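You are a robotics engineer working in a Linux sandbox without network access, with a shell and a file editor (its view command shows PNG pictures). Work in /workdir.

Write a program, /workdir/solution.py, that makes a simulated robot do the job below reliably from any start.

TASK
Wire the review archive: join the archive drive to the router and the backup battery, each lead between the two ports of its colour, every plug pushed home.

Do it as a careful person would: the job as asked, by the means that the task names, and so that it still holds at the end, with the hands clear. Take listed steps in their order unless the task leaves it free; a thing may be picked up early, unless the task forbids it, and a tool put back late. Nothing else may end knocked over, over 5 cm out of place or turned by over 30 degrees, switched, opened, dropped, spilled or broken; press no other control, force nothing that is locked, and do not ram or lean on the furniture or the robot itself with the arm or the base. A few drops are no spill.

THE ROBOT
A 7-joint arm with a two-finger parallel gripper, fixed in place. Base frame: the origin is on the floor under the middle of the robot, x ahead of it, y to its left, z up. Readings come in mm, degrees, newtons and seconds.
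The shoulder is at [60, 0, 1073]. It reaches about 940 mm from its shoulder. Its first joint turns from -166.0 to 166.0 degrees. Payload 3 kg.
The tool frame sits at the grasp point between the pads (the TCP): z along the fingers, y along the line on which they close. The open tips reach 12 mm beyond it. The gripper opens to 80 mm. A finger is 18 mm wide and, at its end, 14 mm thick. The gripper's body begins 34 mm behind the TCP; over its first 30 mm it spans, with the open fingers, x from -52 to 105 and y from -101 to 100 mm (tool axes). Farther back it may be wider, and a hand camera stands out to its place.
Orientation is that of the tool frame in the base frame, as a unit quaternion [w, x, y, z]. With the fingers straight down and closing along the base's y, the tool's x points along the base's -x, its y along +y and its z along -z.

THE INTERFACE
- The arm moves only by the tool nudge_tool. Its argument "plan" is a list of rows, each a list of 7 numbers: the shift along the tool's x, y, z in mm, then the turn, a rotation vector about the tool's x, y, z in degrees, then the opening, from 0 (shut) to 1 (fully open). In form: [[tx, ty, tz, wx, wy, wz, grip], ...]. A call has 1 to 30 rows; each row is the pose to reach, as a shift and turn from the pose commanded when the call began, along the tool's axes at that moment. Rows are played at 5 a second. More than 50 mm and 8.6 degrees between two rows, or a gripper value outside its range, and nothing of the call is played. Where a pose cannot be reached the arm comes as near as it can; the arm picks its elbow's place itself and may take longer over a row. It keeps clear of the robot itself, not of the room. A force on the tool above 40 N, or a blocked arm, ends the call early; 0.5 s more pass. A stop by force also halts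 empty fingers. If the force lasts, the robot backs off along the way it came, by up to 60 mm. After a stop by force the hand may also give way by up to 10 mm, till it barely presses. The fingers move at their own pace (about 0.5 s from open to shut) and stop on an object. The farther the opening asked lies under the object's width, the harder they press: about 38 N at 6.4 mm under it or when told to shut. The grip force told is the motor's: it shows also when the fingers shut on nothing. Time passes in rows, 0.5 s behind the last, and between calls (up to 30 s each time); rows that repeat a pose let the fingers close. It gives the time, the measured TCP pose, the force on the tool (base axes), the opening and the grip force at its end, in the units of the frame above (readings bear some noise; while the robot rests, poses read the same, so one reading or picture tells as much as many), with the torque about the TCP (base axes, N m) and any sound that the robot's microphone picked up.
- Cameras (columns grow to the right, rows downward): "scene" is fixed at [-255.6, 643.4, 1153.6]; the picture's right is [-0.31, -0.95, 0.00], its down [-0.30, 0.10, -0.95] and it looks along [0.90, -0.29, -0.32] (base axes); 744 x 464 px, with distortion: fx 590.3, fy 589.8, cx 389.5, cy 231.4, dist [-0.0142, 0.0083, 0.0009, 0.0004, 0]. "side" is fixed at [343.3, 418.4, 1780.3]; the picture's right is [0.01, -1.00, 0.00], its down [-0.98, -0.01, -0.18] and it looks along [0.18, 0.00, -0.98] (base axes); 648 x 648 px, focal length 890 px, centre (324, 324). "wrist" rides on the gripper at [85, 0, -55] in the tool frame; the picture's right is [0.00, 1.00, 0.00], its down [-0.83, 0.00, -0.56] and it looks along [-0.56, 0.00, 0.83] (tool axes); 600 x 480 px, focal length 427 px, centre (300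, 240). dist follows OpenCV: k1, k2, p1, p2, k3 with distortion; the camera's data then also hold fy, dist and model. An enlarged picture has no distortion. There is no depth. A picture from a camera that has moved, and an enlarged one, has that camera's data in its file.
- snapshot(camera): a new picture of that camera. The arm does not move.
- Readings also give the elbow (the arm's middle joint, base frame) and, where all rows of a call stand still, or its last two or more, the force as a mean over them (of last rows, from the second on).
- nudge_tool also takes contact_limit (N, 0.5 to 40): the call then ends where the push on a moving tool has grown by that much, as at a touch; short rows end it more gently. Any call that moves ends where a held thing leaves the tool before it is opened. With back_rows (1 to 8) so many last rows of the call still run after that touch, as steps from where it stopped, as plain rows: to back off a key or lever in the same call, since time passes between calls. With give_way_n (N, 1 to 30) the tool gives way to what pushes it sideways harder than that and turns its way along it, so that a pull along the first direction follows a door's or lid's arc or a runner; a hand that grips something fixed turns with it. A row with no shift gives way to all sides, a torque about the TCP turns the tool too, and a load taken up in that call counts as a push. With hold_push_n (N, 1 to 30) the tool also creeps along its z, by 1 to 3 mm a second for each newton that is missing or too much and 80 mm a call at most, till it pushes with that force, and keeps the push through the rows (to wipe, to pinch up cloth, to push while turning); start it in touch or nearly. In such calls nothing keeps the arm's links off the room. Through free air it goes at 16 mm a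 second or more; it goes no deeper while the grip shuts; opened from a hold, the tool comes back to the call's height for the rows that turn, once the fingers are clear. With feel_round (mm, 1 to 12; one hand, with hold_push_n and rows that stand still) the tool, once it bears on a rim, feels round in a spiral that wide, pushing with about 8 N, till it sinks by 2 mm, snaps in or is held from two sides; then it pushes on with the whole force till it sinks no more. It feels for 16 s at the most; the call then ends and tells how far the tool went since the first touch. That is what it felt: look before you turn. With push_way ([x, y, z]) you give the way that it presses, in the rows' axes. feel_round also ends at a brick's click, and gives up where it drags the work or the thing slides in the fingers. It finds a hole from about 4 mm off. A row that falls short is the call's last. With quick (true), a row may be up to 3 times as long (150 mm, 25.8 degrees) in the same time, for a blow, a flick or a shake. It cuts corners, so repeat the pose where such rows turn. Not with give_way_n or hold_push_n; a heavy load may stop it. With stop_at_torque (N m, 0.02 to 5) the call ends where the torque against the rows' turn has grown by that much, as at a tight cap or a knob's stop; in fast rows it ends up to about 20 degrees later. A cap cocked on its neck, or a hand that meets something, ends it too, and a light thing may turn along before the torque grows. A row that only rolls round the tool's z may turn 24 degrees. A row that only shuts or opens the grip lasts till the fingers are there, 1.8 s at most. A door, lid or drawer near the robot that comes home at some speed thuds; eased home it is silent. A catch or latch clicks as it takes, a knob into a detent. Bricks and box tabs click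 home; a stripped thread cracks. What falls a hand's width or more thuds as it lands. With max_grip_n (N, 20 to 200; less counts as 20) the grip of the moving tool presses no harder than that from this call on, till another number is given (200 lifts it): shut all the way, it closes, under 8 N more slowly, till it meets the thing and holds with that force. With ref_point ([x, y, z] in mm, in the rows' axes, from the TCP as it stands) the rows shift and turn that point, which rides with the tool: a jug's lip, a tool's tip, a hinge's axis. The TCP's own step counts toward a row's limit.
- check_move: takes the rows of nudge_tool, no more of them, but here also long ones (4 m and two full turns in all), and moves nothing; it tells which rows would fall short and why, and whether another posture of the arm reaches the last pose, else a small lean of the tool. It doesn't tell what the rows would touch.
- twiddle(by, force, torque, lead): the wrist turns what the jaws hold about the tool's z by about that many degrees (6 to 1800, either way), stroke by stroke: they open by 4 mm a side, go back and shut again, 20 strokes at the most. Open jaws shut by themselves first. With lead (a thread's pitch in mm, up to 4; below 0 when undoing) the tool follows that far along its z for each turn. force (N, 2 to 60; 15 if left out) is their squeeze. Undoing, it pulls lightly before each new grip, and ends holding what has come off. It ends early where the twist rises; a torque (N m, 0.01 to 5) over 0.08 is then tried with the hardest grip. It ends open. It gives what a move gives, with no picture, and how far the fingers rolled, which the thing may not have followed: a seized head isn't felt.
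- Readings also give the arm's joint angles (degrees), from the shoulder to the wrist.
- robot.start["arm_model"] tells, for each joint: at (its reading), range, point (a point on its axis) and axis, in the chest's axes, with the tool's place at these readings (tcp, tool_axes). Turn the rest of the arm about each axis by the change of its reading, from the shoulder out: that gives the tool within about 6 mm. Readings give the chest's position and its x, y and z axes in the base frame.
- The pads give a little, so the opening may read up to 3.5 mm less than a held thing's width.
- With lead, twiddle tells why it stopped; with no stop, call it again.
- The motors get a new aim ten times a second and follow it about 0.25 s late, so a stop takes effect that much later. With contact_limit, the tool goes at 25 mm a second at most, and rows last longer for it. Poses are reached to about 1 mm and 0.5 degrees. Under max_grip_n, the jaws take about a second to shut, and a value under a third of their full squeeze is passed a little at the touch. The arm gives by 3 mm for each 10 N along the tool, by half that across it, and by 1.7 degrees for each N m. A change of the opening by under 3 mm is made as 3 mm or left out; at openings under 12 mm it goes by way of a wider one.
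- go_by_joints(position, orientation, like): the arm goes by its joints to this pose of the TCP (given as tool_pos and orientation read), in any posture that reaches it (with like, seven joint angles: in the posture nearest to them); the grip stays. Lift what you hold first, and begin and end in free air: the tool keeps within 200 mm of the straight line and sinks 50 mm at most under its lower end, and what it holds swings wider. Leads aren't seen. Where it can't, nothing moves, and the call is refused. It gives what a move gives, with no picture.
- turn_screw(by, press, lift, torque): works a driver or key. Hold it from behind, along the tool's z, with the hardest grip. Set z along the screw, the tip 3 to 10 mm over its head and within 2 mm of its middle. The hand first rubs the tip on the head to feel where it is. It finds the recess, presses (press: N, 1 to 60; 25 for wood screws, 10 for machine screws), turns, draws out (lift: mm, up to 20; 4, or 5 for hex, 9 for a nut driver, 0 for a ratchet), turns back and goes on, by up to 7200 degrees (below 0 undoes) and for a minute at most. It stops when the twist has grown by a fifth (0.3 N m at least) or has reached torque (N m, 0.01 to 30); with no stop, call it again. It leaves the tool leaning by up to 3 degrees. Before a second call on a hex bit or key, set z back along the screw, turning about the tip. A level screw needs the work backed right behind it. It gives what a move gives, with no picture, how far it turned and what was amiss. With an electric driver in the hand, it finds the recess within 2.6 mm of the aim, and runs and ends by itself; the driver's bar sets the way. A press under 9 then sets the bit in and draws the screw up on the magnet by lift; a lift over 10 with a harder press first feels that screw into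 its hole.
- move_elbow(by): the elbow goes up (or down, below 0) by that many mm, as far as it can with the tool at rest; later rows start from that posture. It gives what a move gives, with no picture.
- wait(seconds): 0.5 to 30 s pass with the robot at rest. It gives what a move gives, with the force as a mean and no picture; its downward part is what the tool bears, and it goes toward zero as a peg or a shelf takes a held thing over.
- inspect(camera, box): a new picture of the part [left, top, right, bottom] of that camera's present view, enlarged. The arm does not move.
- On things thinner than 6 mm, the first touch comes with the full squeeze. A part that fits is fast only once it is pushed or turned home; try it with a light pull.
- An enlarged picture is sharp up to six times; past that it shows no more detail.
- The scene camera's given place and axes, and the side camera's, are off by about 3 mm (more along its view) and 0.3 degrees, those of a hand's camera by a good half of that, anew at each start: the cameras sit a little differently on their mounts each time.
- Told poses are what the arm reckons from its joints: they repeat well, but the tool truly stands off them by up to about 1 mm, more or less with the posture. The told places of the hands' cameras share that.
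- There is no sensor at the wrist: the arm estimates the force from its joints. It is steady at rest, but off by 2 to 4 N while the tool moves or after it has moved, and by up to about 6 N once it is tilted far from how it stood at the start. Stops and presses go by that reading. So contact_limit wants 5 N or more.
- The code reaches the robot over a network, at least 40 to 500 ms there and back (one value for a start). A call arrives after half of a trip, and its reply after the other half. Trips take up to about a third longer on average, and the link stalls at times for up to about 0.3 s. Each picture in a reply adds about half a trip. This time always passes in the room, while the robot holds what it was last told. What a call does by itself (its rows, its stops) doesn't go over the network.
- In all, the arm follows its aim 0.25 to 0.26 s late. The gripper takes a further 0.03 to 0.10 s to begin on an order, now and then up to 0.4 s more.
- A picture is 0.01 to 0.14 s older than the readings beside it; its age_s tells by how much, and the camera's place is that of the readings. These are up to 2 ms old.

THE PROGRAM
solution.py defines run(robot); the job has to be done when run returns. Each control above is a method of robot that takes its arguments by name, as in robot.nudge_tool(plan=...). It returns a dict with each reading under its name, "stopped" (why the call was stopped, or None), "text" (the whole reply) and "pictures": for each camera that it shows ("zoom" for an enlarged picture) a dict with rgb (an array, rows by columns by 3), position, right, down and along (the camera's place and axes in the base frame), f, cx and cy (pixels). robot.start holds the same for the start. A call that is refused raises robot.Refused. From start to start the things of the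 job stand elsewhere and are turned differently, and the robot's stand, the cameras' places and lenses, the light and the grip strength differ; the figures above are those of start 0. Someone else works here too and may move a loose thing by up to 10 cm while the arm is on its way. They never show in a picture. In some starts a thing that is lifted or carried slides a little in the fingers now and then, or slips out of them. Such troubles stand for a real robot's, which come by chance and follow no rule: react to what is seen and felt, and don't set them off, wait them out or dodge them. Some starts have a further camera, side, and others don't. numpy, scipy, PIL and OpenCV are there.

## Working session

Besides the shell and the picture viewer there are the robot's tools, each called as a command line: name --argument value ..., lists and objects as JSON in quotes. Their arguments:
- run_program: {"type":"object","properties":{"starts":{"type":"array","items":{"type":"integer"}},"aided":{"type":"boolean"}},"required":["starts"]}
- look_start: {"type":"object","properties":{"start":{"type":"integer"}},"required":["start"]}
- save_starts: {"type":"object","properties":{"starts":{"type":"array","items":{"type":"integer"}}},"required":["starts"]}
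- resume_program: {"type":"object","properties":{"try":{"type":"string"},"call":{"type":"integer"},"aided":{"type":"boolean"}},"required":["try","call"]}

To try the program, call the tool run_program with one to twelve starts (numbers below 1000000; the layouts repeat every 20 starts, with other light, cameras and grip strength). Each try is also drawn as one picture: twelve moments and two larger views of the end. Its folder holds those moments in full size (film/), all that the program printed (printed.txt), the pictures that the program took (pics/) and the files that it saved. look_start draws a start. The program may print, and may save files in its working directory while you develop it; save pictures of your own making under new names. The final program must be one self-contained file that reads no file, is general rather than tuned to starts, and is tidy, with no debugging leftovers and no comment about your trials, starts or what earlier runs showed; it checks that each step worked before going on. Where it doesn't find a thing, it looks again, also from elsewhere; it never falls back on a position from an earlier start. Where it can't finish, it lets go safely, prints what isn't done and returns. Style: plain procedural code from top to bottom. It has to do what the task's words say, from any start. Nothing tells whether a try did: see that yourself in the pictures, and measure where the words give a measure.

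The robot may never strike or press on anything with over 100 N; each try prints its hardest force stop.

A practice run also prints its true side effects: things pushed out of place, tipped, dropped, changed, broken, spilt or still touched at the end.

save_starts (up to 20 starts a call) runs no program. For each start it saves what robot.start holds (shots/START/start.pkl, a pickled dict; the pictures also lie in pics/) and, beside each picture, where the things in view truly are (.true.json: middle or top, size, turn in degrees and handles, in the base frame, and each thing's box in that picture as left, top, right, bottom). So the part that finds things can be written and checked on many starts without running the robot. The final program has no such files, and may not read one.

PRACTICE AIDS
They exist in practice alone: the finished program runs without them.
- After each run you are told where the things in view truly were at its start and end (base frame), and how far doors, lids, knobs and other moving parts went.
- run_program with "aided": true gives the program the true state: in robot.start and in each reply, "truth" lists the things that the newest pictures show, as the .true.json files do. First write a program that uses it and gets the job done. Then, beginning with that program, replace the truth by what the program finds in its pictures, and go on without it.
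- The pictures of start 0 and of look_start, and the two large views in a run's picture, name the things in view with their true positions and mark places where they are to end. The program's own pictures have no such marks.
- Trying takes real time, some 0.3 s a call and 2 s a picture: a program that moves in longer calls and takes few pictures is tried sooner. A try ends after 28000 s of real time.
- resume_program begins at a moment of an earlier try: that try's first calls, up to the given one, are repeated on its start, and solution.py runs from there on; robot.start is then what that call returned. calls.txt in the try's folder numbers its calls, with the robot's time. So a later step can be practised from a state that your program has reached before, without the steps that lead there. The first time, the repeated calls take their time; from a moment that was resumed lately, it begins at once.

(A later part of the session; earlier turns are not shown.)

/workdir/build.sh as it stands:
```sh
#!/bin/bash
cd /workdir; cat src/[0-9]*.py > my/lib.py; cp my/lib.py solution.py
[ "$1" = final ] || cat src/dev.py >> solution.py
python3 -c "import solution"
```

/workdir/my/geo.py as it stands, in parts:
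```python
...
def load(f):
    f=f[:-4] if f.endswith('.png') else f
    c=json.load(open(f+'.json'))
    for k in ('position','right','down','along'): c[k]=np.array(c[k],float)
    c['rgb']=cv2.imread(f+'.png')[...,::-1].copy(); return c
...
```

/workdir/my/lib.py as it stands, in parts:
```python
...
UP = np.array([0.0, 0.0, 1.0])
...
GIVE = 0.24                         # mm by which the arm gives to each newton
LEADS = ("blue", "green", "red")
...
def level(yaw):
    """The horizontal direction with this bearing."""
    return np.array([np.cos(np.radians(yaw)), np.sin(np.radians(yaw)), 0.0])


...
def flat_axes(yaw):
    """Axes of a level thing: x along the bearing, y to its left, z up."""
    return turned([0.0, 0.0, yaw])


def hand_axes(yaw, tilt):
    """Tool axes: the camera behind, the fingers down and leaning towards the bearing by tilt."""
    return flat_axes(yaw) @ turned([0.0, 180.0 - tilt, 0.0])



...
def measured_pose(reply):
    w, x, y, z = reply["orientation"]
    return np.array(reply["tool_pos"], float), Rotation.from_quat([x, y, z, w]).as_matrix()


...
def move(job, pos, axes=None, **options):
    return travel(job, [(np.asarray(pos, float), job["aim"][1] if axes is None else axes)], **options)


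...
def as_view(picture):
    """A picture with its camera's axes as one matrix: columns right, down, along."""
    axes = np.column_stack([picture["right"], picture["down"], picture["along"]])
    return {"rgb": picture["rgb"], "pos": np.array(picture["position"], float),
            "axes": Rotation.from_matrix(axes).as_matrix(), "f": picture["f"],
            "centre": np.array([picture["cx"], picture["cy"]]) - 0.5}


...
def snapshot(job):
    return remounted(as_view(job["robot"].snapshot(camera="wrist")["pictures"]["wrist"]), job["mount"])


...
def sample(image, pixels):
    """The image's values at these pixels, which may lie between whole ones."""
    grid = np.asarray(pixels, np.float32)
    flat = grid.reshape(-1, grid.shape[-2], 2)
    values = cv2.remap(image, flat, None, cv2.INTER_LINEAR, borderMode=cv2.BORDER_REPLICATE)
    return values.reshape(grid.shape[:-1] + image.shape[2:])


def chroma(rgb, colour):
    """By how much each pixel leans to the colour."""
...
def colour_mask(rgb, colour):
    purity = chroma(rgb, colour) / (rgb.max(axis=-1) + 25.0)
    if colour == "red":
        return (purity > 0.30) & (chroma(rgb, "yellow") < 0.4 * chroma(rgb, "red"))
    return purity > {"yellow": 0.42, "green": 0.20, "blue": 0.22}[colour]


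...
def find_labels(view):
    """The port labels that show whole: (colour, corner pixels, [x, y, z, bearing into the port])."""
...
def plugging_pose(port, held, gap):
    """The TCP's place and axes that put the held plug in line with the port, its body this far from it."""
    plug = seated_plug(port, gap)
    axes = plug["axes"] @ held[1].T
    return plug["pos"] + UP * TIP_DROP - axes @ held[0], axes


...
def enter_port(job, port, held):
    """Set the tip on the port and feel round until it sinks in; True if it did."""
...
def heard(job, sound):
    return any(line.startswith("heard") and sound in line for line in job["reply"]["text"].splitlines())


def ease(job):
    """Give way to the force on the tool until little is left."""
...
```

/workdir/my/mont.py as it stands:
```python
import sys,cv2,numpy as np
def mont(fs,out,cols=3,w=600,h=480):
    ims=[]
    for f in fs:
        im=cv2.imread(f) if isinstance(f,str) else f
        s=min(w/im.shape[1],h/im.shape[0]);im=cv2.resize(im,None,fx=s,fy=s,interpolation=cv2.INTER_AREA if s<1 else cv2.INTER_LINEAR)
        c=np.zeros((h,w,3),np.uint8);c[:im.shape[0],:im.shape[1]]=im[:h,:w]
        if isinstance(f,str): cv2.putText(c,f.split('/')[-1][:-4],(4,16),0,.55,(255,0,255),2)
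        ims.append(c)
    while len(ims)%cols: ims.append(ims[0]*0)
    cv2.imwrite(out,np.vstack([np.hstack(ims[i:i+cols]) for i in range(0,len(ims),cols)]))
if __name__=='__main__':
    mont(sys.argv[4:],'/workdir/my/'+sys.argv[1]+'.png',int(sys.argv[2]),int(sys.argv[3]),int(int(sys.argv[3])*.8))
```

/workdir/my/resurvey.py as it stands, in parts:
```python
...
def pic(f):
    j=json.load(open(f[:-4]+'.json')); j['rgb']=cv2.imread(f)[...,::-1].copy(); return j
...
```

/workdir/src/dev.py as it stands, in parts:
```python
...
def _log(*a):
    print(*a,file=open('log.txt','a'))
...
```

View /workdir/my/a.png

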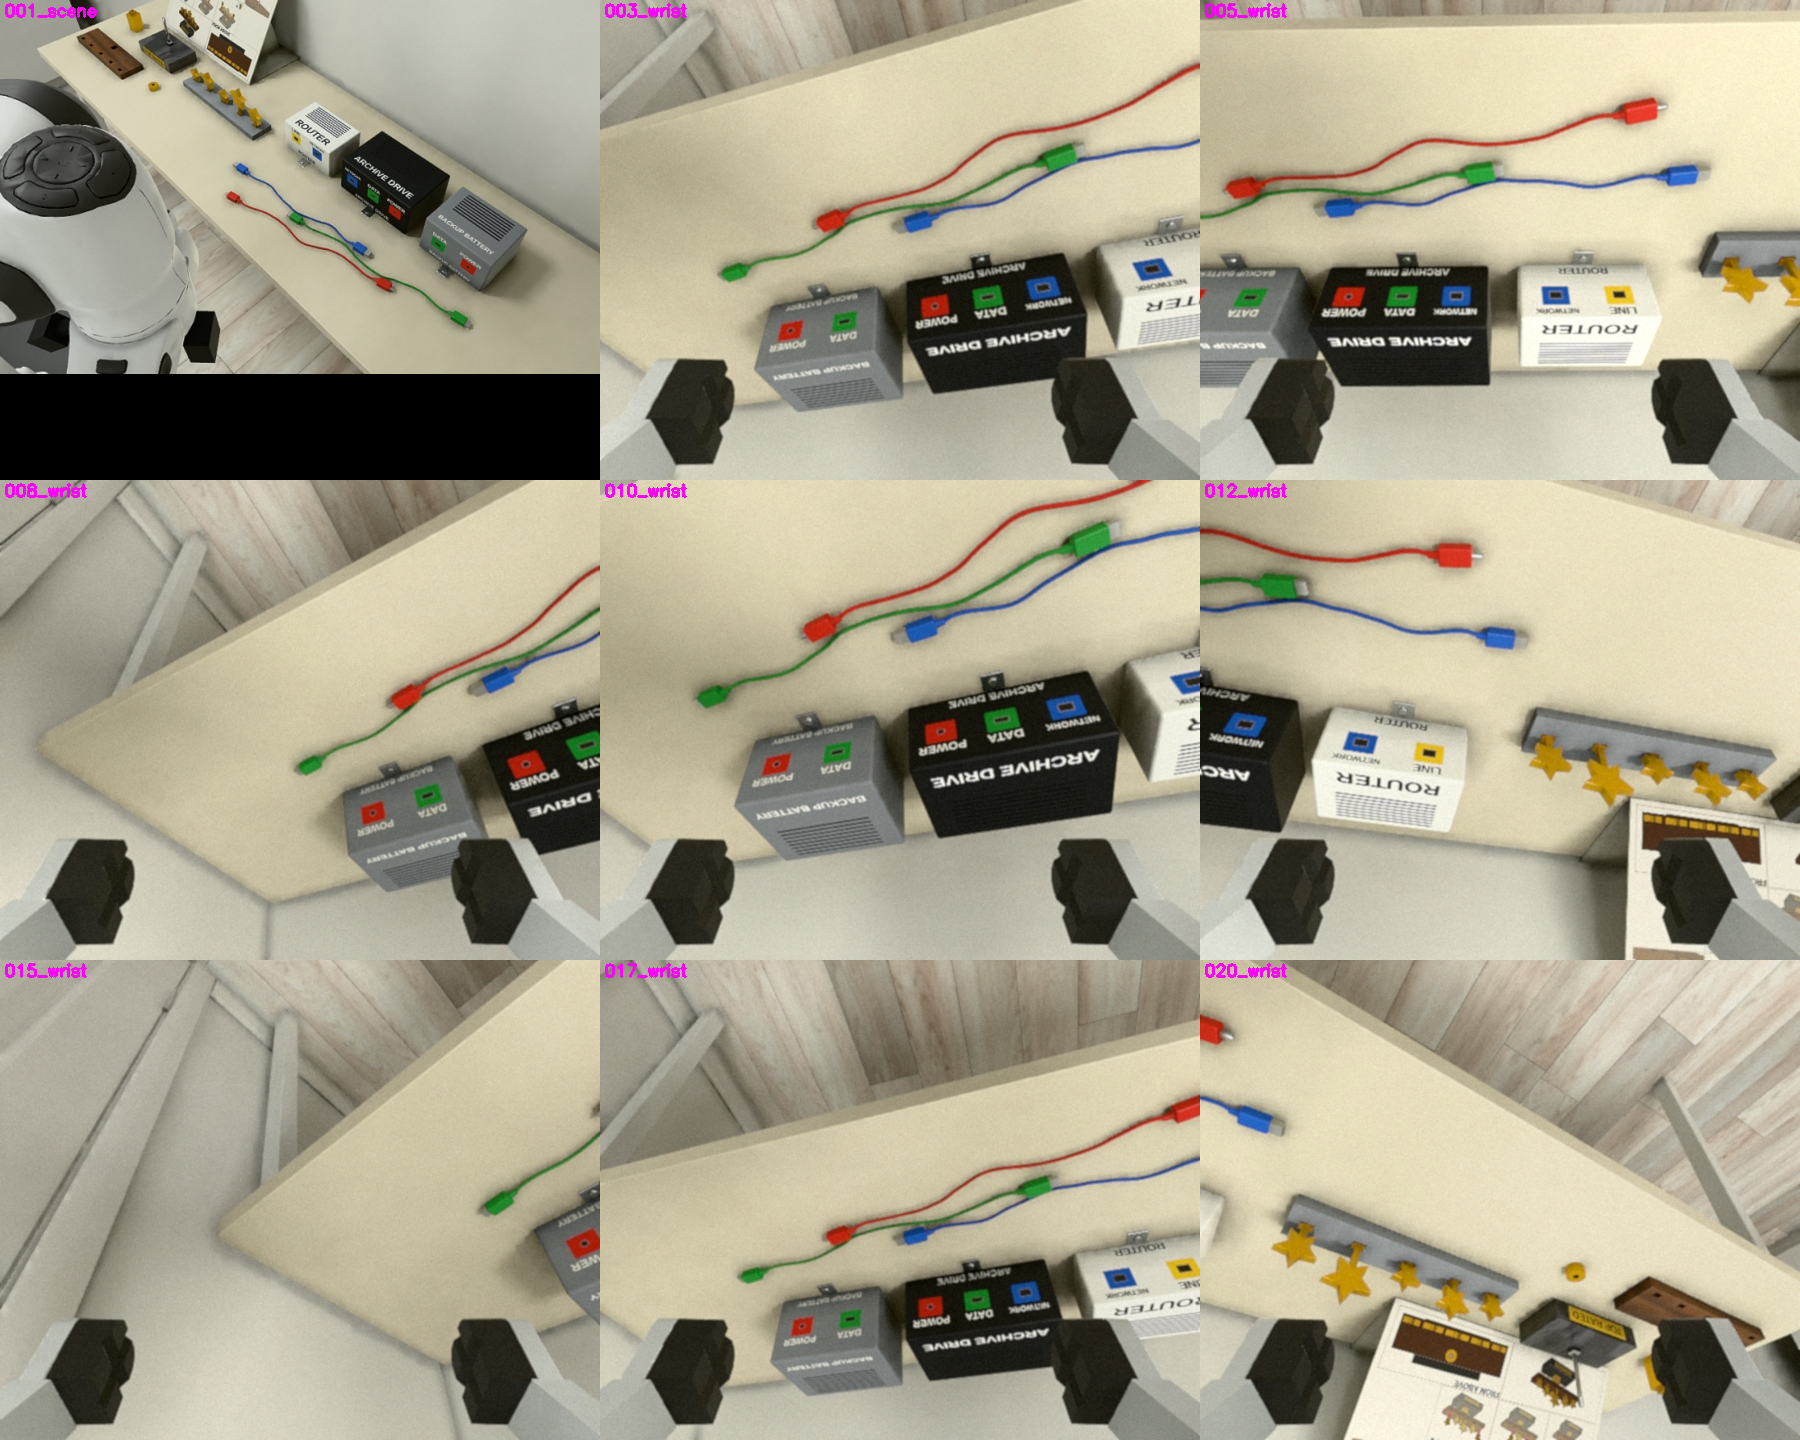

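```bash
cd /workdir && cat > my/t1.py <<'E'
import sys; sys.path.insert(0,'/workdir/my')
from resurvey import *
for f in sorted(glob.glob(sys.argv[1]+'/pics/*.png')):
    if ('wrist' in f or 'zoom' in f) and '000_' not in f:
        v=as_view(pic(f))
        if v['pos'][2]>1180: break
        print(f[-13:],[(c[0],q.mean(0).astype(int).tolist(),x.round().tolist()) for c,q,x in find_labels(v)])
E
python3 my/t1.py runs/022_start14; cat runs/022_start14/log.txt; python3 my/mont.py a 4 450 runs/022_start14/pics/0{26,28,32,35,38,42,45,49}_wrist.png runs/022_start14/pics/0{29,33,36,39,43,46,50}_zoom.png
```

```text
003_wrist.png [('b', [442, 287], [580.0, 487.0, 806.0, 46.0]), ('b', [551, 269], [523.0, 596.0, 778.0, 46.0]), ('g', [244, 321], [763.0, 346.0, 783.0, 45.0]), ('r', [334, 305], [659.0, 408.0, 805.0, 46.0])]
005_wrist.png [('b', [355, 294], [525.0, 595.0, 777.0, 42.0]), ('b', [255, 295], [576.0, 493.0, 806.0, 46.0]), ('g', [50, 297], [769.0, 347.0, 780.0, 44.0]), ('g', [202, 295], [613.0, 452.0, 808.0, 44.0]), ('r', [148, 296], [662.0, 416.0, 801.0, 45.0]), ('y', [418, 294], [483.0, 663.0, 762.0, 50.0])]
008_wrist.png [('g', [427, 315], [764.0, 348.0, 781.0, 45.0]), ('r', [525, 284], [666.0, 405.0, 801.0, 44.0])]
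010_wrist.png [('b', [465, 226], [587.0, 492.0, 803.0, 44.0]), ('g', [236, 272], [763.0, 346.0, 782.0, 45.0]), ('g', [401, 239], [626.0, 451.0, 804.0, 44.0]), ('r', [340, 251], [668.0, 413.0, 802.0, 46.0])]
012_wrist.png [('b', [160, 262], [524.0, 590.0, 781.0, 47.0]), ('b', [44, 244], [573.0, 501.0, 805.0, 45.0]), ('y', [228, 273], [486.0, 654.0, 765.0, 44.0])]
015_wrist.png []
017_wrist.png [('b', [424, 332], [571.0, 480.0, 809.0, 44.0]), ('b', [519, 317], [525.0, 597.0, 778.0, 45.0])]
020_wrist.png []
022_wrist.png []
026_wrist.png [('y', [301, 348], [472.0, 640.0, 785.0, 46.0])]
028_wrist.png [('b', [299, 349], [519.0, 588.0, 786.0, 44.0])]
/029_zoom.png [('b', [309, 258], [518.0, 587.0, 787.0, 45.0])]
032_wrist.png [('b', [301, 349], [592.0, 506.0, 789.0, 45.0]), ('g', [167, 350], [633.0, 464.0, 789.0, 45.0])]
/033_zoom.png [('b', [311, 259], [595.0, 508.0, 787.0, 45.0])]
035_wrist.png [('b', [427, 352], [594.0, 505.0, 789.0, 45.0]), ('g', [296, 352], [635.0, 463.0, 789.0, 45.0]), ('r', [163, 351], [676.0, 422.0, 789.0, 46.0])]
/036_zoom.png [('g', [302, 245], [637.0, 466.0, 787.0, 45.0])]
038_wrist.png [('b', [410, 323], [591.0, 506.0, 789.0, 45.0]), ('g', [297, 360], [632.0, 465.0, 789.0, 45.0]), ('r', [213, 387], [672.0, 424.0, 789.0, 45.0])]
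/039_zoom.png [('g', [299, 242], [636.0, 466.0, 787.0, 45.0])]
042_wrist.png [('b', [380, 388], [597.0, 502.0, 790.0, 45.0]), ('g', [297, 362], [638.0, 462.0, 790.0, 45.0]), ('r', [183, 326], [679.0, 423.0, 789.0, 45.0])]
/043_zoom.png [('g', [289, 250], [638.0, 467.0, 787.0, 45.0])]
045_wrist.png [('g', [427, 352], [636.0, 462.0, 789.0, 45.0]), ('r', [295, 351], [678.0, 422.0, 788.0, 45.0])]
/046_zoom.png [('r', [298, 251], [679.0, 423.0, 787.0, 45.0])]
049_wrist.png [('g', [300, 349], [759.0, 347.0, 787.0, 46.0])]
/050_zoom.png [('g', [308, 261], [758.0, 346.0, 787.0, 45.0])]
mount [ 1.36 -1.8  -0.84 -0.18  0.25 -0.08] desk 738.2 yaw 45.2 z [786.3, 786.2, 786.3, 786.3, 786.2, 786.0] y [-0.5, -0.1, 0.0, 0.1, 0.1, 0.3]
```

View /workdir/my/a.png

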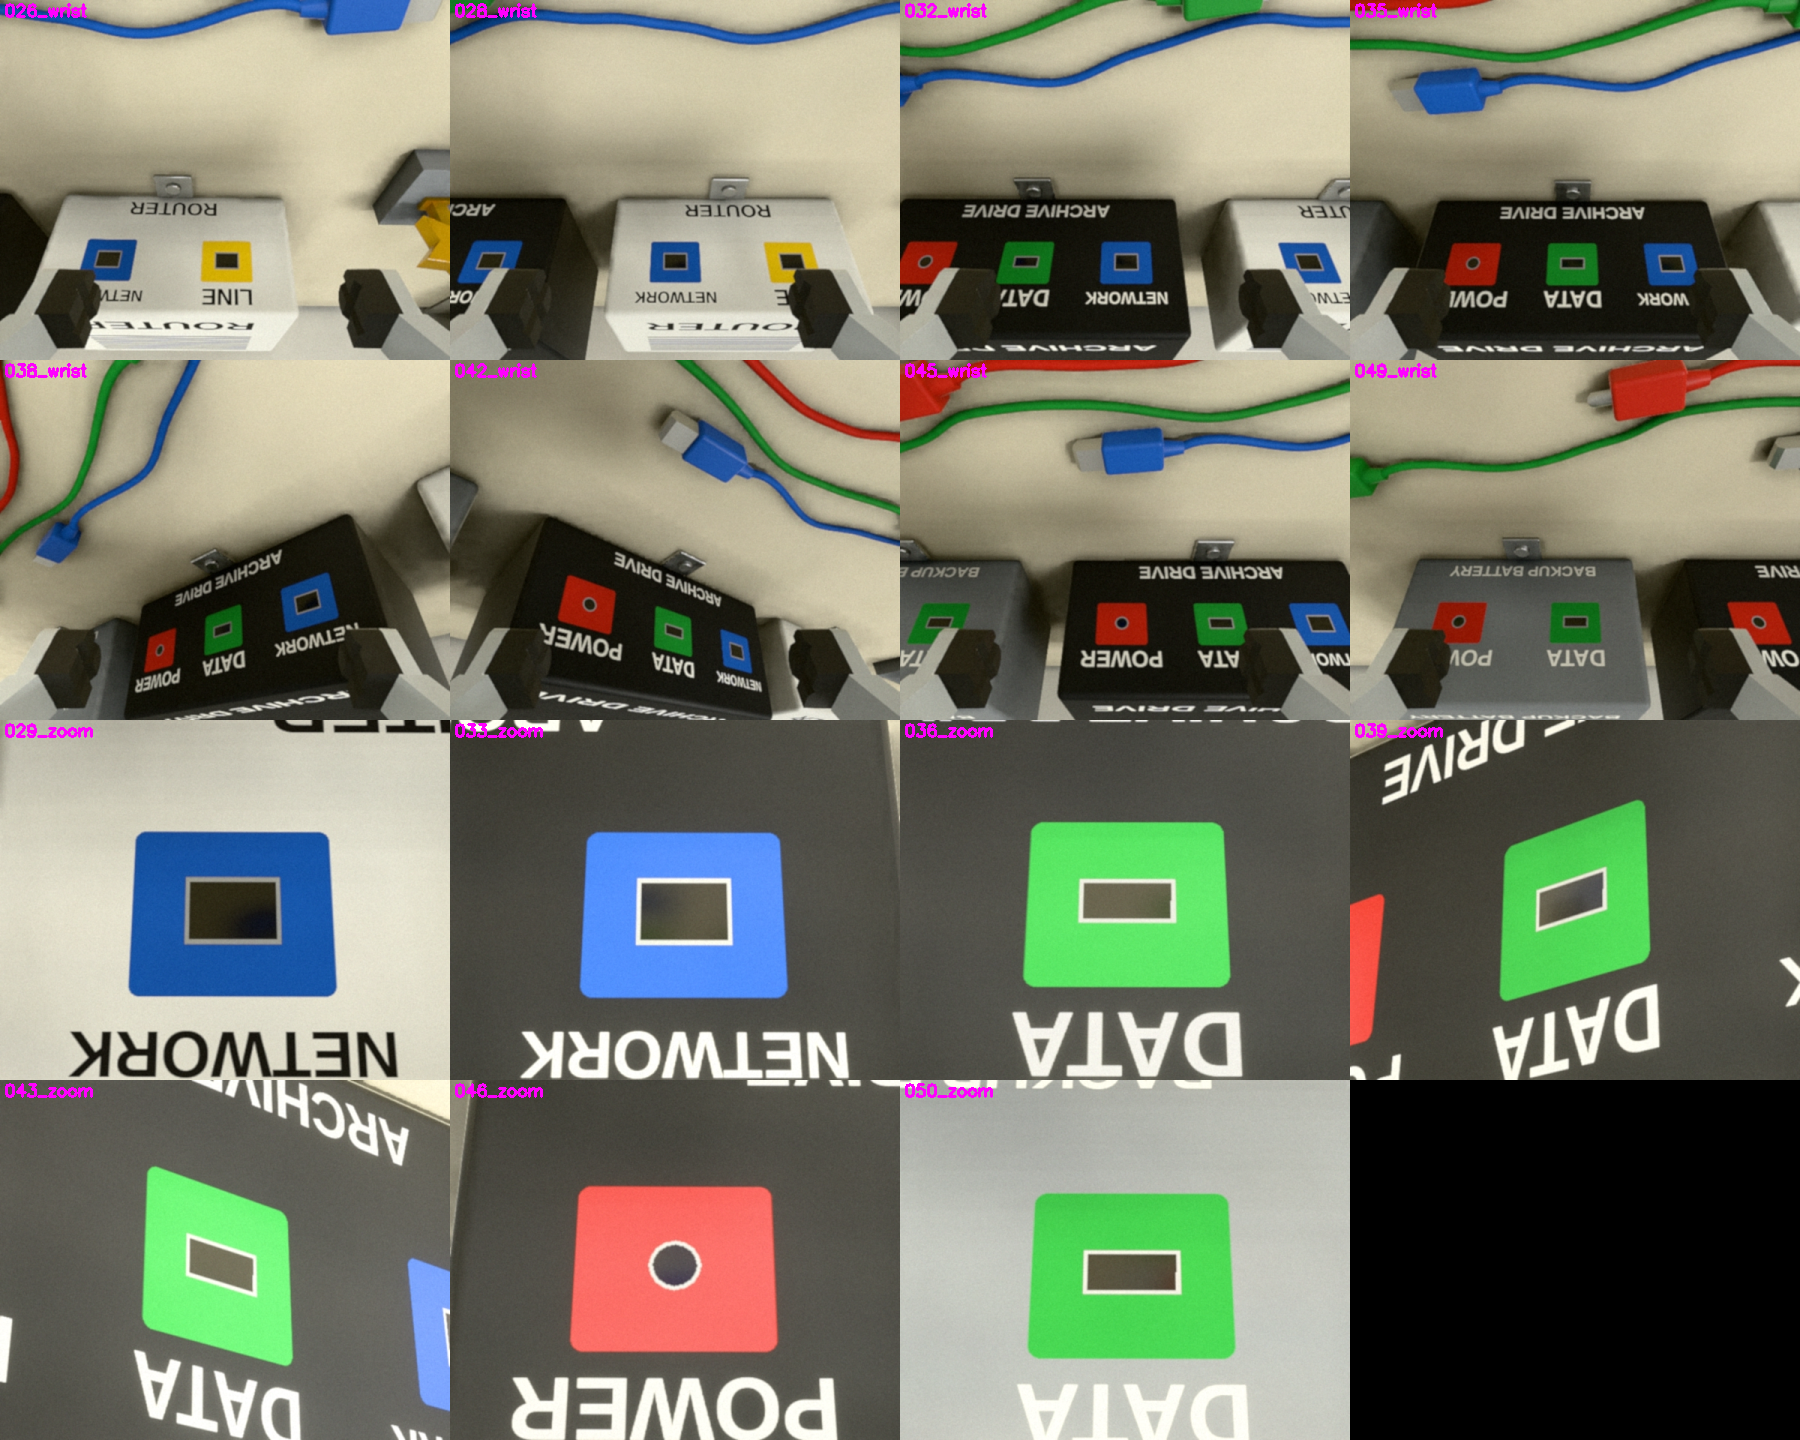

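```bash
cd /workdir && cat > my/t2.py <<'E'
import sys; sys.path.insert(0,'/workdir/my')
from resurvey import *
for f in ['003','008','010','017']:
    v=as_view(pic('runs/022_start14/pics/%s_wrist.png'%f))
    for colour in LEADS:
        mask = colour_mask(v["rgb"], colour).astype(np.uint8)
        image = cv2.GaussianBlur(chroma(v["rgb"], colour), (0, 0), 0.8)
        contours, links = cv2.findContours(mask, cv2.RETR_CCOMP, cv2.CHAIN_APPROX_NONE)
        for c,l in zip(contours,links[0]):
            a=cv2.contourArea(c)
            if l[3]<0 and 200<a<2000:
                quad = cv2.approxPolyN(cv2.convexHull(c).astype(np.float32), 4).reshape(-1, 2).astype(float)
                m=quad.mean(0)
                print(f,colour,m.round(),a,'hole',l[2]>=0,'fill %.2f'%(a/cv2.contourArea(quad.astype(np.float32))),'mid',sample(image,m[None]),'ring',sample(image,m+0.65*(quad-m)))
E
python3 my/t2.py; python3 my/mont.py a 3 600 runs/022_start16/pics/{342,376,410,430,449,494,514,537,581}_zoom.png
```

```text
003 blue [443. 287.] 683.5 hole True fill 0.92 mid [-16.36] ring [75.   75.73 73.46 72.43]
003 blue [552. 269.] 506.0 hole True fill 0.93 mid [-18.48] ring [78.45 76.95 75.95 73.43]
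003 blue [367. 206.] 591.5 hole False fill 0.30 mid [47.62] ring [30.58 85.01 50.46 -8.04]
003 blue [537. 151.] 214.0 hole False fill 0.38 mid [48.77] ring [49.4  44.7  18.13  5.96]
003 green [244. 321.] 426.0 hole True fill 0.91 mid [20.54] ring [88.38 90.68 87.79 88.96]
003 green [387. 297.] 674.5 hole True fill 0.89 mid [10.84] ring [88.63 90.98 81.76 85.56]
003 green [177. 257.] 485.5 hole False fill 0.33 mid [35.72] ring [24.03 46.29 76.64  0.93]
003 green [381. 184.] 1045.0 hole False fill 0.29 mid [2.3] ring [-6.03 36.17 35.72  8.3 ]
003 red [190. 330.] 381.5 hole False fill 0.90 mid [58.87] ring [141.09 140.98 135.25 137.74]
003 red [334. 306.] 621.0 hole True fill 0.90 mid [36.78] ring [134.8  142.08 129.52 130.03]
003 red [396. 150.] 1659.0 hole False fill 0.19 mid [10.13] ring [100.1    9.87  10.64  11.46]
008 blue [523. 187.] 667.5 hole False fill 0.45 mid [53.54] ring [81.73 60.84 -8.53 11.83]
008 green [428. 315.] 494.0 hole True fill 0.91 mid [15.95] ring [87.65 84.69 85.52 85.32]
008 green [584. 266.] 777.5 hole True fill 0.93 mid [9.33] ring [87.93 88.23 84.76 85.71]
008 green [350. 264.] 436.5 hole False fill 0.33 mid [35.87] ring [28.3  79.35 27.39 10.44]
008 green [531. 165.] 427.0 hole False fill 0.26 mid [-6.79] ring [37.28 46.   32.73  1.43]
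008 red [373. 333.] 412.0 hole False fill 0.91 mid [43.03] ring [135.67 127.74 131.48 132.42]
008 red [526. 284.] 785.0 hole True fill 0.92 mid [25.87] ring [136.92 140.83 132.97 131.2 ]
008 red [484. 168.] 1126.5 hole False fill 0.29 mid [11.45] ring [58.38 -9.87 12.03 84.27]
010 blue [466. 227.] 814.5 hole True fill 0.91 mid [-17.44] ring [78.01 73.63 74.03 75.09]
010 blue [588. 203.] 286.0 hole False fill 0.65 mid [-0.73] ring [75.33 80.55 80.69 65.65]
010 blue [440. 103.] 1267.0 hole False fill 0.22 mid [4.35] ring [-36.29 -20.31  20.63 -39.5 ]
010 green [237. 272.] 482.0 hole True fill 0.91 mid [13.76] ring [87.08 87.92 84.48 88.67]
010 green [401. 239.] 783.5 hole True fill 0.92 mid [10.2] ring [90.5  91.62 83.88 87.73]
010 red [176. 284.] 434.0 hole False fill 0.90 mid [44.81] ring [138.83 137.93 135.63 129.92]
010 red [341. 252.] 709.5 hole True fill 0.91 mid [32.27] ring [136.56 131.15 135.79 128.1 ]
017 blue [425. 332.] 568.5 hole True fill 0.90 mid [-12.86] ring [70.36 72.19 69.37 69.97]
017 blue [519. 318.] 403.0 hole True fill 0.91 mid [-16.2] ring [76.33 72.62 74.33 70.8 ]
017 blue [327. 273.] 357.5 hole False fill 0.47 mid [69.3] ring [34.55 72.87 83.47 48.84]
017 green [250. 359.] 360.0 hole False fill 0.90 mid [31.68] ring [83.11 86.14 82.37 81.04]
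017 green [376. 339.] 570.0 hole True fill 0.90 mid [17.04] ring [82.56 85.17 76.72 79.63]
017 green [156. 314.] 272.0 hole False fill 0.61 mid [92.41] ring [66.63 93.49 56.16 25.49]
017 green [376. 245.] 612.0 hole False fill 0.28 mid [20.85] ring [32.93 29.81 10.16 21.09]
017 red [202. 366.] 327.5 hole False fill 0.89 mid [59.41] ring [135.04 129.67 131.58 131.7 ]
017 red [330. 346.] 519.5 hole False fill 0.90 mid [46.09] ring [119.38 122.6  121.25 122.48]
017 red [412. 211.] 1658.0 hole False fill 0.21 mid [12.73] ring [ 9.71 17.75  9.34 10.5 ]
```

View /workdir/my/a.png

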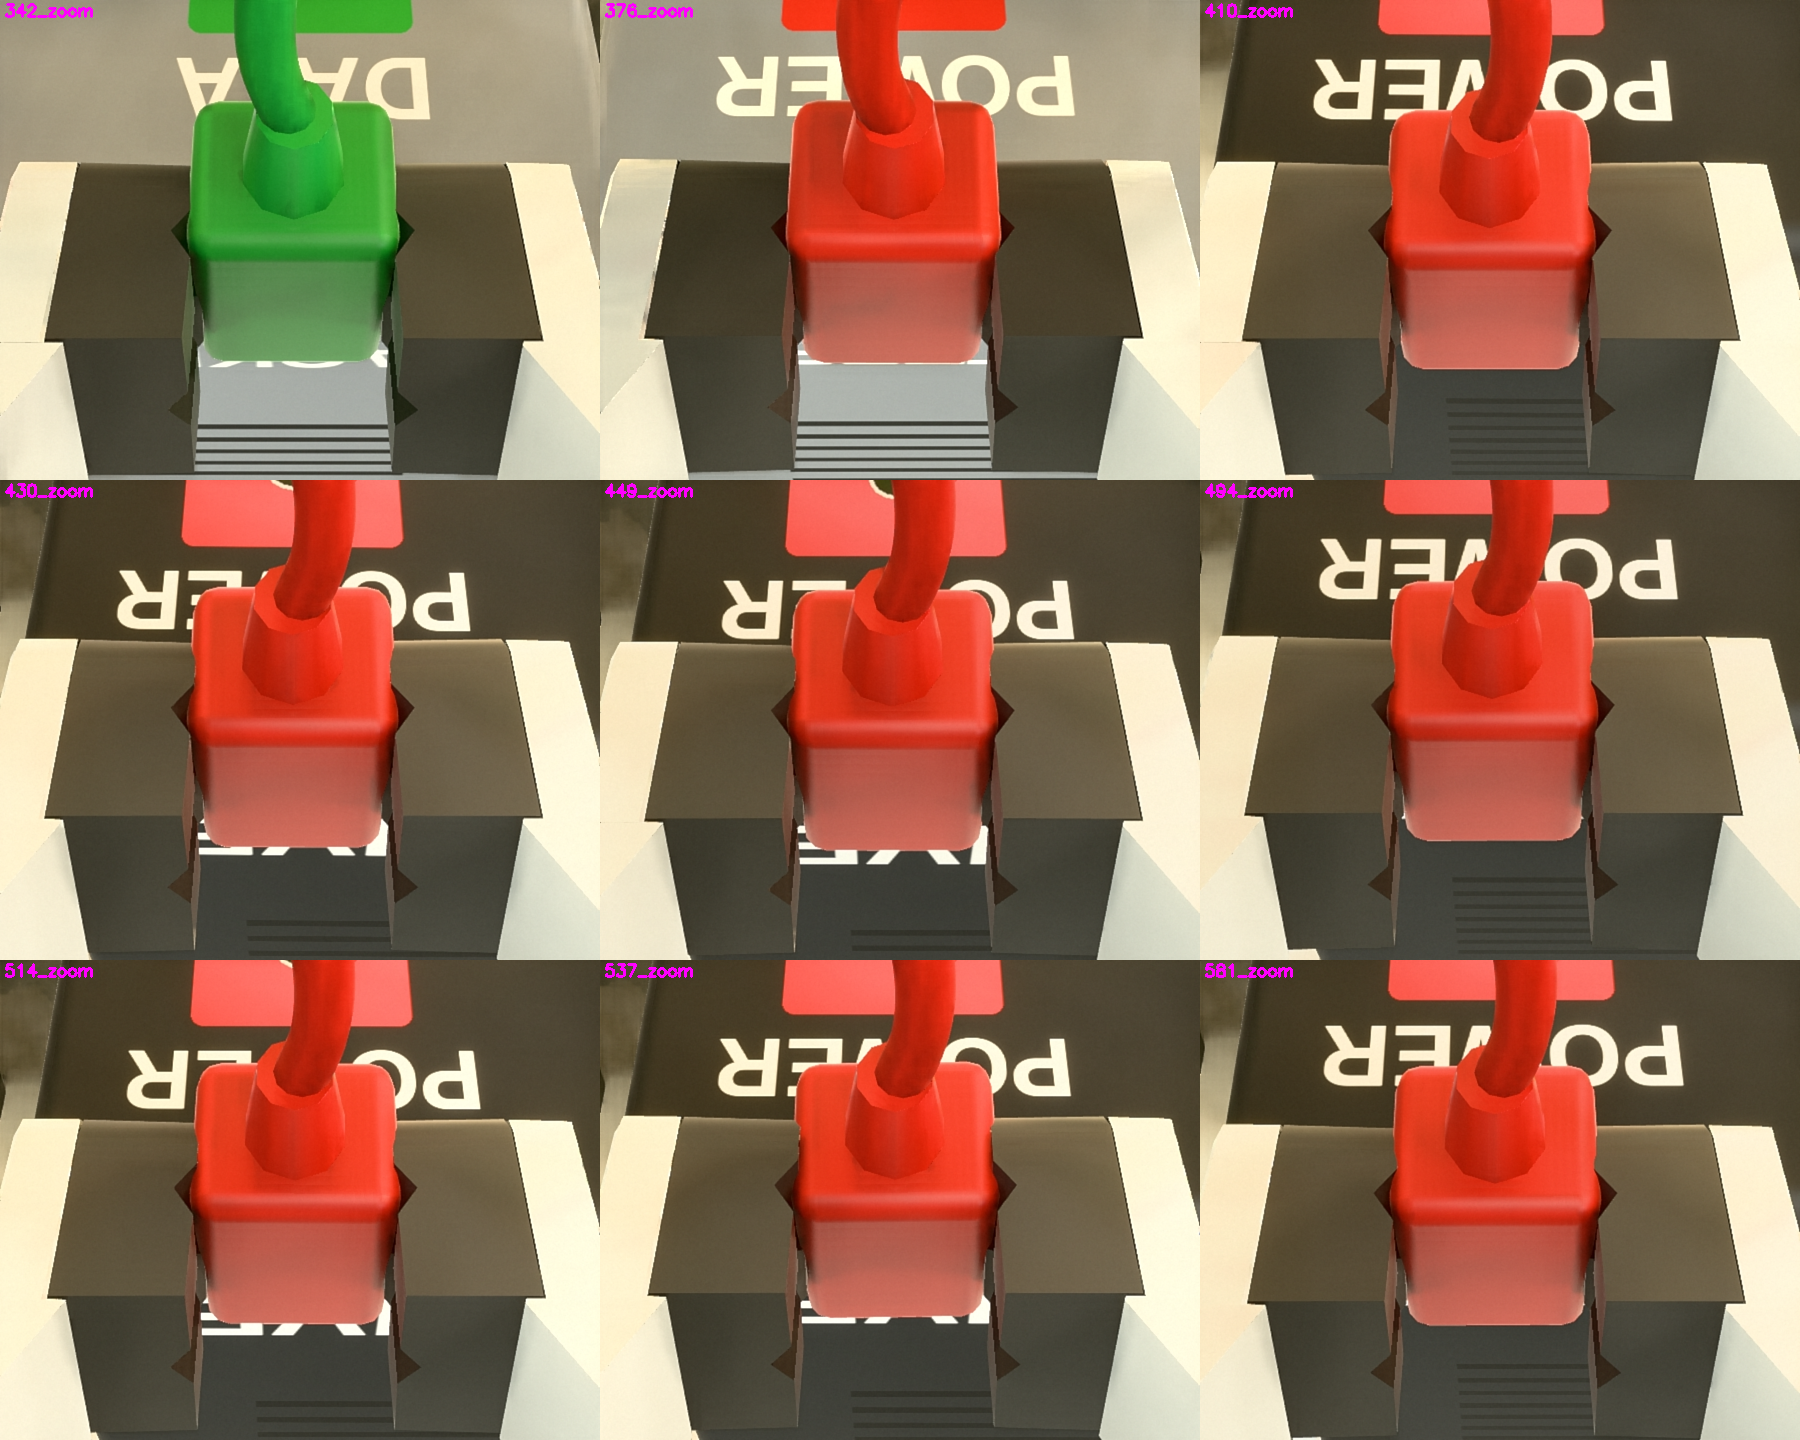

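```bash
cd /workdir && cat src/x_probe.py; sed -n 350,400p runs/022_start16/calls.txt | cut -c1-100 | tr '\n' ';'; grep -h -A1 "HELD" runs/0*/log.txt | grep -B1 truth | head -60; ls shots/0; python3 - <<'E'
import json
t=json.load(open('/workdir/shots/0/pics/000_scene.true.json')) if __import__('os').path.exists('/workdir/shots/0/pics/000_scene.true.json') else None
print([x for x in (t if isinstance(t,list) else t.get('things',[])) if 'plug' in x['name']][:2] if t else None)
E
```

```text
def run(robot):
    job=_pk.load(open('/workdir/runs/016_start11/map02.pkl','rb'));job.update({'robot':robot,'reply':robot.start,'aim':measured_pose(robot.start),'grip':0.05})
    def J(): return [l for l in job['reply']['text'].split('\n') if l.startswith(('joint angles','elbow'))]
    for u,v in ((-300,160),(-72,160),(70,215),(250,120)):
      pos=from_row(job,-u,v,250.0)
      for roll in (115,128,140):
        yaw=bearing(pos-SHOULDER)-roll
        ok=swing_to(job,pos,hand_axes(yaw+roll-90,15)); j0=J()
        axes=hand_axes(yaw,15)
        ok2=move(job,pos,axes)
        c=robot.check_move(plan=rows_through(job['aim'],[(pos-UP*234,axes)],0.05,40).tolist())
        _log(u,v,roll,ok,j0[0],ok2,J(),'|',c['text'][:120].replace('\n',' '))
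350 781.0 s nudge_tool;351 781.4 s snapshot;352 785.9 s nudge_tool;353 786.3 s snapshot;354 788.6 s nudge_tool;355 791.5 s nudge_tool;356 792.8 s nudge_tool;357 802.3 s nudge_tool;358 806.2 s nudge_tool;359 806.6 s snapshot;360 807.1 s inspect;361 811.0 s nudge_tool;362 821.8 s nudge_tool;363 822.9 s nudge_tool;364 824.0 s nudge_tool;365 825.0 s nudge_tool;366 826.1 s nudge_tool;367 827.2 s nudge_tool;368 828.3 s nudge_tool;369 829.4 s nudge_tool;370 830.5 s nudge_tool;371 831.6 s nudge_tool;372 832.7 s nudge_tool;373 833.9 s nudge_tool;374 835.3 s nudge_tool;375 836.4 s nudge_tool;376 838.9 s nudge_tool;377 842.3 s nudge_tool;378 842.6 s snapshot;379 843.2 s inspect;380 847.1 s nudge_tool;381 862.3 s nudge_tool;382 863.3 s nudge_tool;383 864.4 s nudge_tool;384 865.5 s nudge_tool;385 866.6 s nudge_tool;386 867.7 s nudge_tool;387 868.8 s nudge_tool;388 869.9 s nudge_tool;389 871.0 s nudge_tool;390 872.1 s nudge_tool;391 873.4 s nudge_tool;392 874.8 s nudge_tool;393 875.9 s nudge_tool;394 878.4 s nudge_tool;395 881.8 s nudge_tool;396 882.1 s snapshot;397 882.7 s inspect;398 886.6 s nudge_tool;399 896.5 s nudge_tool;400 897.6 s nudge_tool;  HELD [-3.2 -0.2 11.5] pitch 14.2 op 15.0
     truth [-2.7 -0.6 11.8] tilt 90 [836.0, 849.0] hand tilt 15.2
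--
  HELD [-1.4 -0.1 10.2] pitch 14.5 op 15.0
     truth [-2.1 -0.7 10.5] tilt 90 [837.0, 850.0] hand tilt 15.1
--
  HELD [-1.3 -0.   8.1] pitch 14.2 op 15.0
     truth [-1.3 -0.8  9.2] tilt 90 [839.0, 852.0] hand tilt 15.1
--
  HELD [-1.9  0.2  8. ] pitch 12.6 op 15.0
     truth [-1.6 -0.   8.3] tilt 90 [840.0, 853.0] hand tilt 14.1
--
  HELD [-2.1  0.2  8.4] pitch 12.9 op 15.0
     truth [-2.3 -0.4  9.1] tilt 89 [839.0, 853.0] hand tilt 12.6
--
  HELD [-1.9  0.  10.2] pitch 14.3 op 15.0
     truth [-1.3 -0.2 10.3] tilt 90 [837.0, 850.0] hand tilt 15.1
--
  HELD [-1.8  0.2 10. ] pitch 14.5 op 15.0
     truth [-1.8 -0.4 10.4] tilt 89 [837.0, 851.0] hand tilt 14.5
--
  HELD [-1.9  0.3 10.3] pitch 14.1 op 15.0
     truth [-1.4 -0.1 11. ] tilt 89 [836.0, 850.0] hand tilt 14.4
--
  HELD [-1.4  0.1 10. ] pitch 14.1 op 15.0
     truth [-0.9 -0.5 10.8] tilt 90 [837.0, 850.0] hand tilt 14.9
--
  HELD [-1.4 -0.  10.1] pitch 13.7 op 15.0
     truth [-1.2 -0.1 10.5] tilt 89 [837.0, 851.0] hand tilt 13.9
--
  HELD [-1.6 -0.3 10. ] pitch 13.6 op 15.0
     truth [-0.7 -1.1 10.7] tilt 89 [836.0, 850.0] hand tilt 13.7
--
  HELD [-2.4  0.6 10. ] pitch 14.3 op 15.0
     truth [-2.   0.4 10.9] tilt 90 [837.0, 850.0] hand tilt 15.0
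--
  HELD [-2.   0.3 10.3] pitch 14.3 op 15.0
     truth [-1.5  0.  11.3] tilt 89 [836.0, 849.0] hand tilt 14.4
--
  HELD [-1.9  0.2 10.3] pitch 13.2 op 15.0
     truth [-2.1 -0.3 10.9] tilt 90 [835.0, 849.0] hand tilt 14.4
--
  HELD [-1.2  0.3  9.8] pitch 14.2 op 15.0
     truth [-1.4 -0.4 10.2] tilt 90 [837.0, 850.0] hand tilt 15.1
--
  HELD [-0.9  0.3  9.7] pitch 14.5 op 15.0
     truth [-0.6 -0.6 10.1] tilt 89 [836.0, 850.0] hand tilt 14.3
--
  HELD [-1.1 -0.   9.6] pitch 14.2 op 15.0
     truth [-0.8 -0.5  9.9] tilt 89 [836.0, 849.0] hand tilt 14.7
--
  HELD [-1.3  0.5 10.6] pitch 14.2 op 15.0
     truth [-0.5 -0.3 11.5] tilt 90 [837.0, 850.0] hand tilt 15.0
--
  HELD [-1.1  0.3 10.8] pitch 14.1 op 15.0
     truth [-0.5 -0.3 11.7] tilt 89 [835.0, 849.0] hand tilt 14.1
--
  HELD [-1.2  0.2 10.4] pitch 14.1 op 15.0
     truth [-0.9 -0.7 10.4] tilt 89 [836.0, 849.0] hand tilt 14.1
--
pics
start.pkl
[{'name': 'blue plug', 'centre': [382.0, 676.0, 746.0], 'size': [16.0, 13.0, 49.0], 'yaw': 34.0, 'tilt': 90, 'foot_top_z': [740.0, 753.0], 'box': [176, 383, 216, 408]}, {'name': 'blue plug', 'centre': [573.0, 388.0, 746.0], 'size': [16.0, 13.0, 49.0], 'yaw': -146.0, 'tilt': 90, 'foot_top_z': [740.0, 753.0], 'box': [370, 289, 393, 305]}]
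```

```bash
cd /workdir && cat > src/x_probe.py <<'E'
def run(robot):
    job=_pk.load(open('/workdir/runs/022_start16/map14.pkl','rb'));job.update({'robot':robot,'reply':robot.start,'aim':measured_pose(robot.start),'grip':0.0})
    port=[p for p in job['ports'] if p['colour']=='red' and not p['plug']][0]
    way=level(port['yaw']);F=flat_axes(port['yaw'])
    def held_for(p): return np.array([-3.3,-0.6,10.8]),hand_axes(0,p).T
    def tr():
        t=[t for t in robot.snapshot(camera='wrist').get('truth',[]) if t['name']=='red plug']
        pos,axes=measured_pose(job['reply']);t=min(t,key=lambda t:np.linalg.norm(t['centre']-pos))
        _log('  truth',t['centre'],t['yaw'],t['tilt'],t['foot_top_z'],((t['centre']-pos)@axes).round(1),'hand tilt %.1f'%np.degrees(np.arccos(-axes[2,2])))
    def st(s):
        r=job['reply'];pos,axes=measured_pose(r);f=np.array(r['ft_force']);m=np.array(r['ft_torque'])
        mt=m+np.cross((pos-port['pos'])/1000,f)
        _log(s,((pos-port['pos'])@F).round(1),'tilt %.1f'%np.degrees(np.arccos(-axes[2,2])),'F',(f@F).round(1),'M',(m@F).round(3),'Mport',(mt@F).round(3))
    tr();st('start')
    for pitch in (12.3,15.0,18.0,9.0):
        held=held_for(pitch)
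        move(job,*plugging_pose(port,held,24.0),step=5.0);st('pitch %.1f'%pitch);tr()
        enter_port(job,port,held);st('entered')
        for i in range(14):
            force = np.array(job["reply"]["ft_force"])
            move(job, job["aim"][0] + 1.5 * (way + 0.2 * UP) + 0.5 * GIVE * (force - (force @ way) * way));st('   push')
            if heard(job,'snap') or job['reply']['stopped'] or np.linalg.norm(job['reply']['ft_force'])>32: break
        tr()
        ease(job)
        for i in range(12):
            move(job,job['aim'][0]-way*1.5)
            if (port['pos']-job['reply']['tool_pos'])@way>32: break
        st('out')
E
./build.sh; cat my/lib.py src/dev.py src/x_probe.py > solution.py
```

```text
(no output)
```

resume_program --try "022_start16" --call 358 --aided true

```text
start 16: the program ran to its end; ended at 955 s after 106 calls; force stops 2, the hardest at 40 N; side effects: ar red lead a is still touched; picture: runs/023_start16/film.png
truly, at the start (base frame, mm): blue lead middle [318.0, 485.0, 743.0]; blue plug middle [186.0, 595.0, 746.0], turned 51.0 degrees; blue plug middle [452.0, 376.0, 746.0], turned -129.0 degrees; green lead middle [515.0, 300.0, 743.0]; green plug middle [369.0, 421.0, 746.0], turned 44.0 degrees; green plug middle [677.0, 202.0, 746.0], turned -117.0 degrees; red lead middle [387.0, 322.0, 743.0]; red plug middle [240.0, 444.0, 746.0], turned 50.0 degrees; red plug middle [533.0, 199.0, 746.0], turned -130.0 degrees
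truly, at the end (base frame, mm): blue lead middle [270.0, 474.0, 773.0]; blue plug middle [296.0, 579.0, 789.0], turned -45.0 degrees; blue plug middle [374.0, 500.0, 788.0], turned -44.0 degrees; green lead middle [410.0, 328.0, 765.0]; green plug middle [414.0, 456.0, 788.0], turned -44.0 degrees; green plug middle [534.0, 336.0, 788.0], turned -45.0 degrees; red lead middle [450.0, 278.0, 774.0]; red plug middle [447.0, 403.0, 793.0], turned -45.0 degrees; red plug middle [584.0, 287.0, 788.0], turned -45.0 degrees; medium star middle [151.0, 712.0, 779.0], turned -45.0 degrees
```

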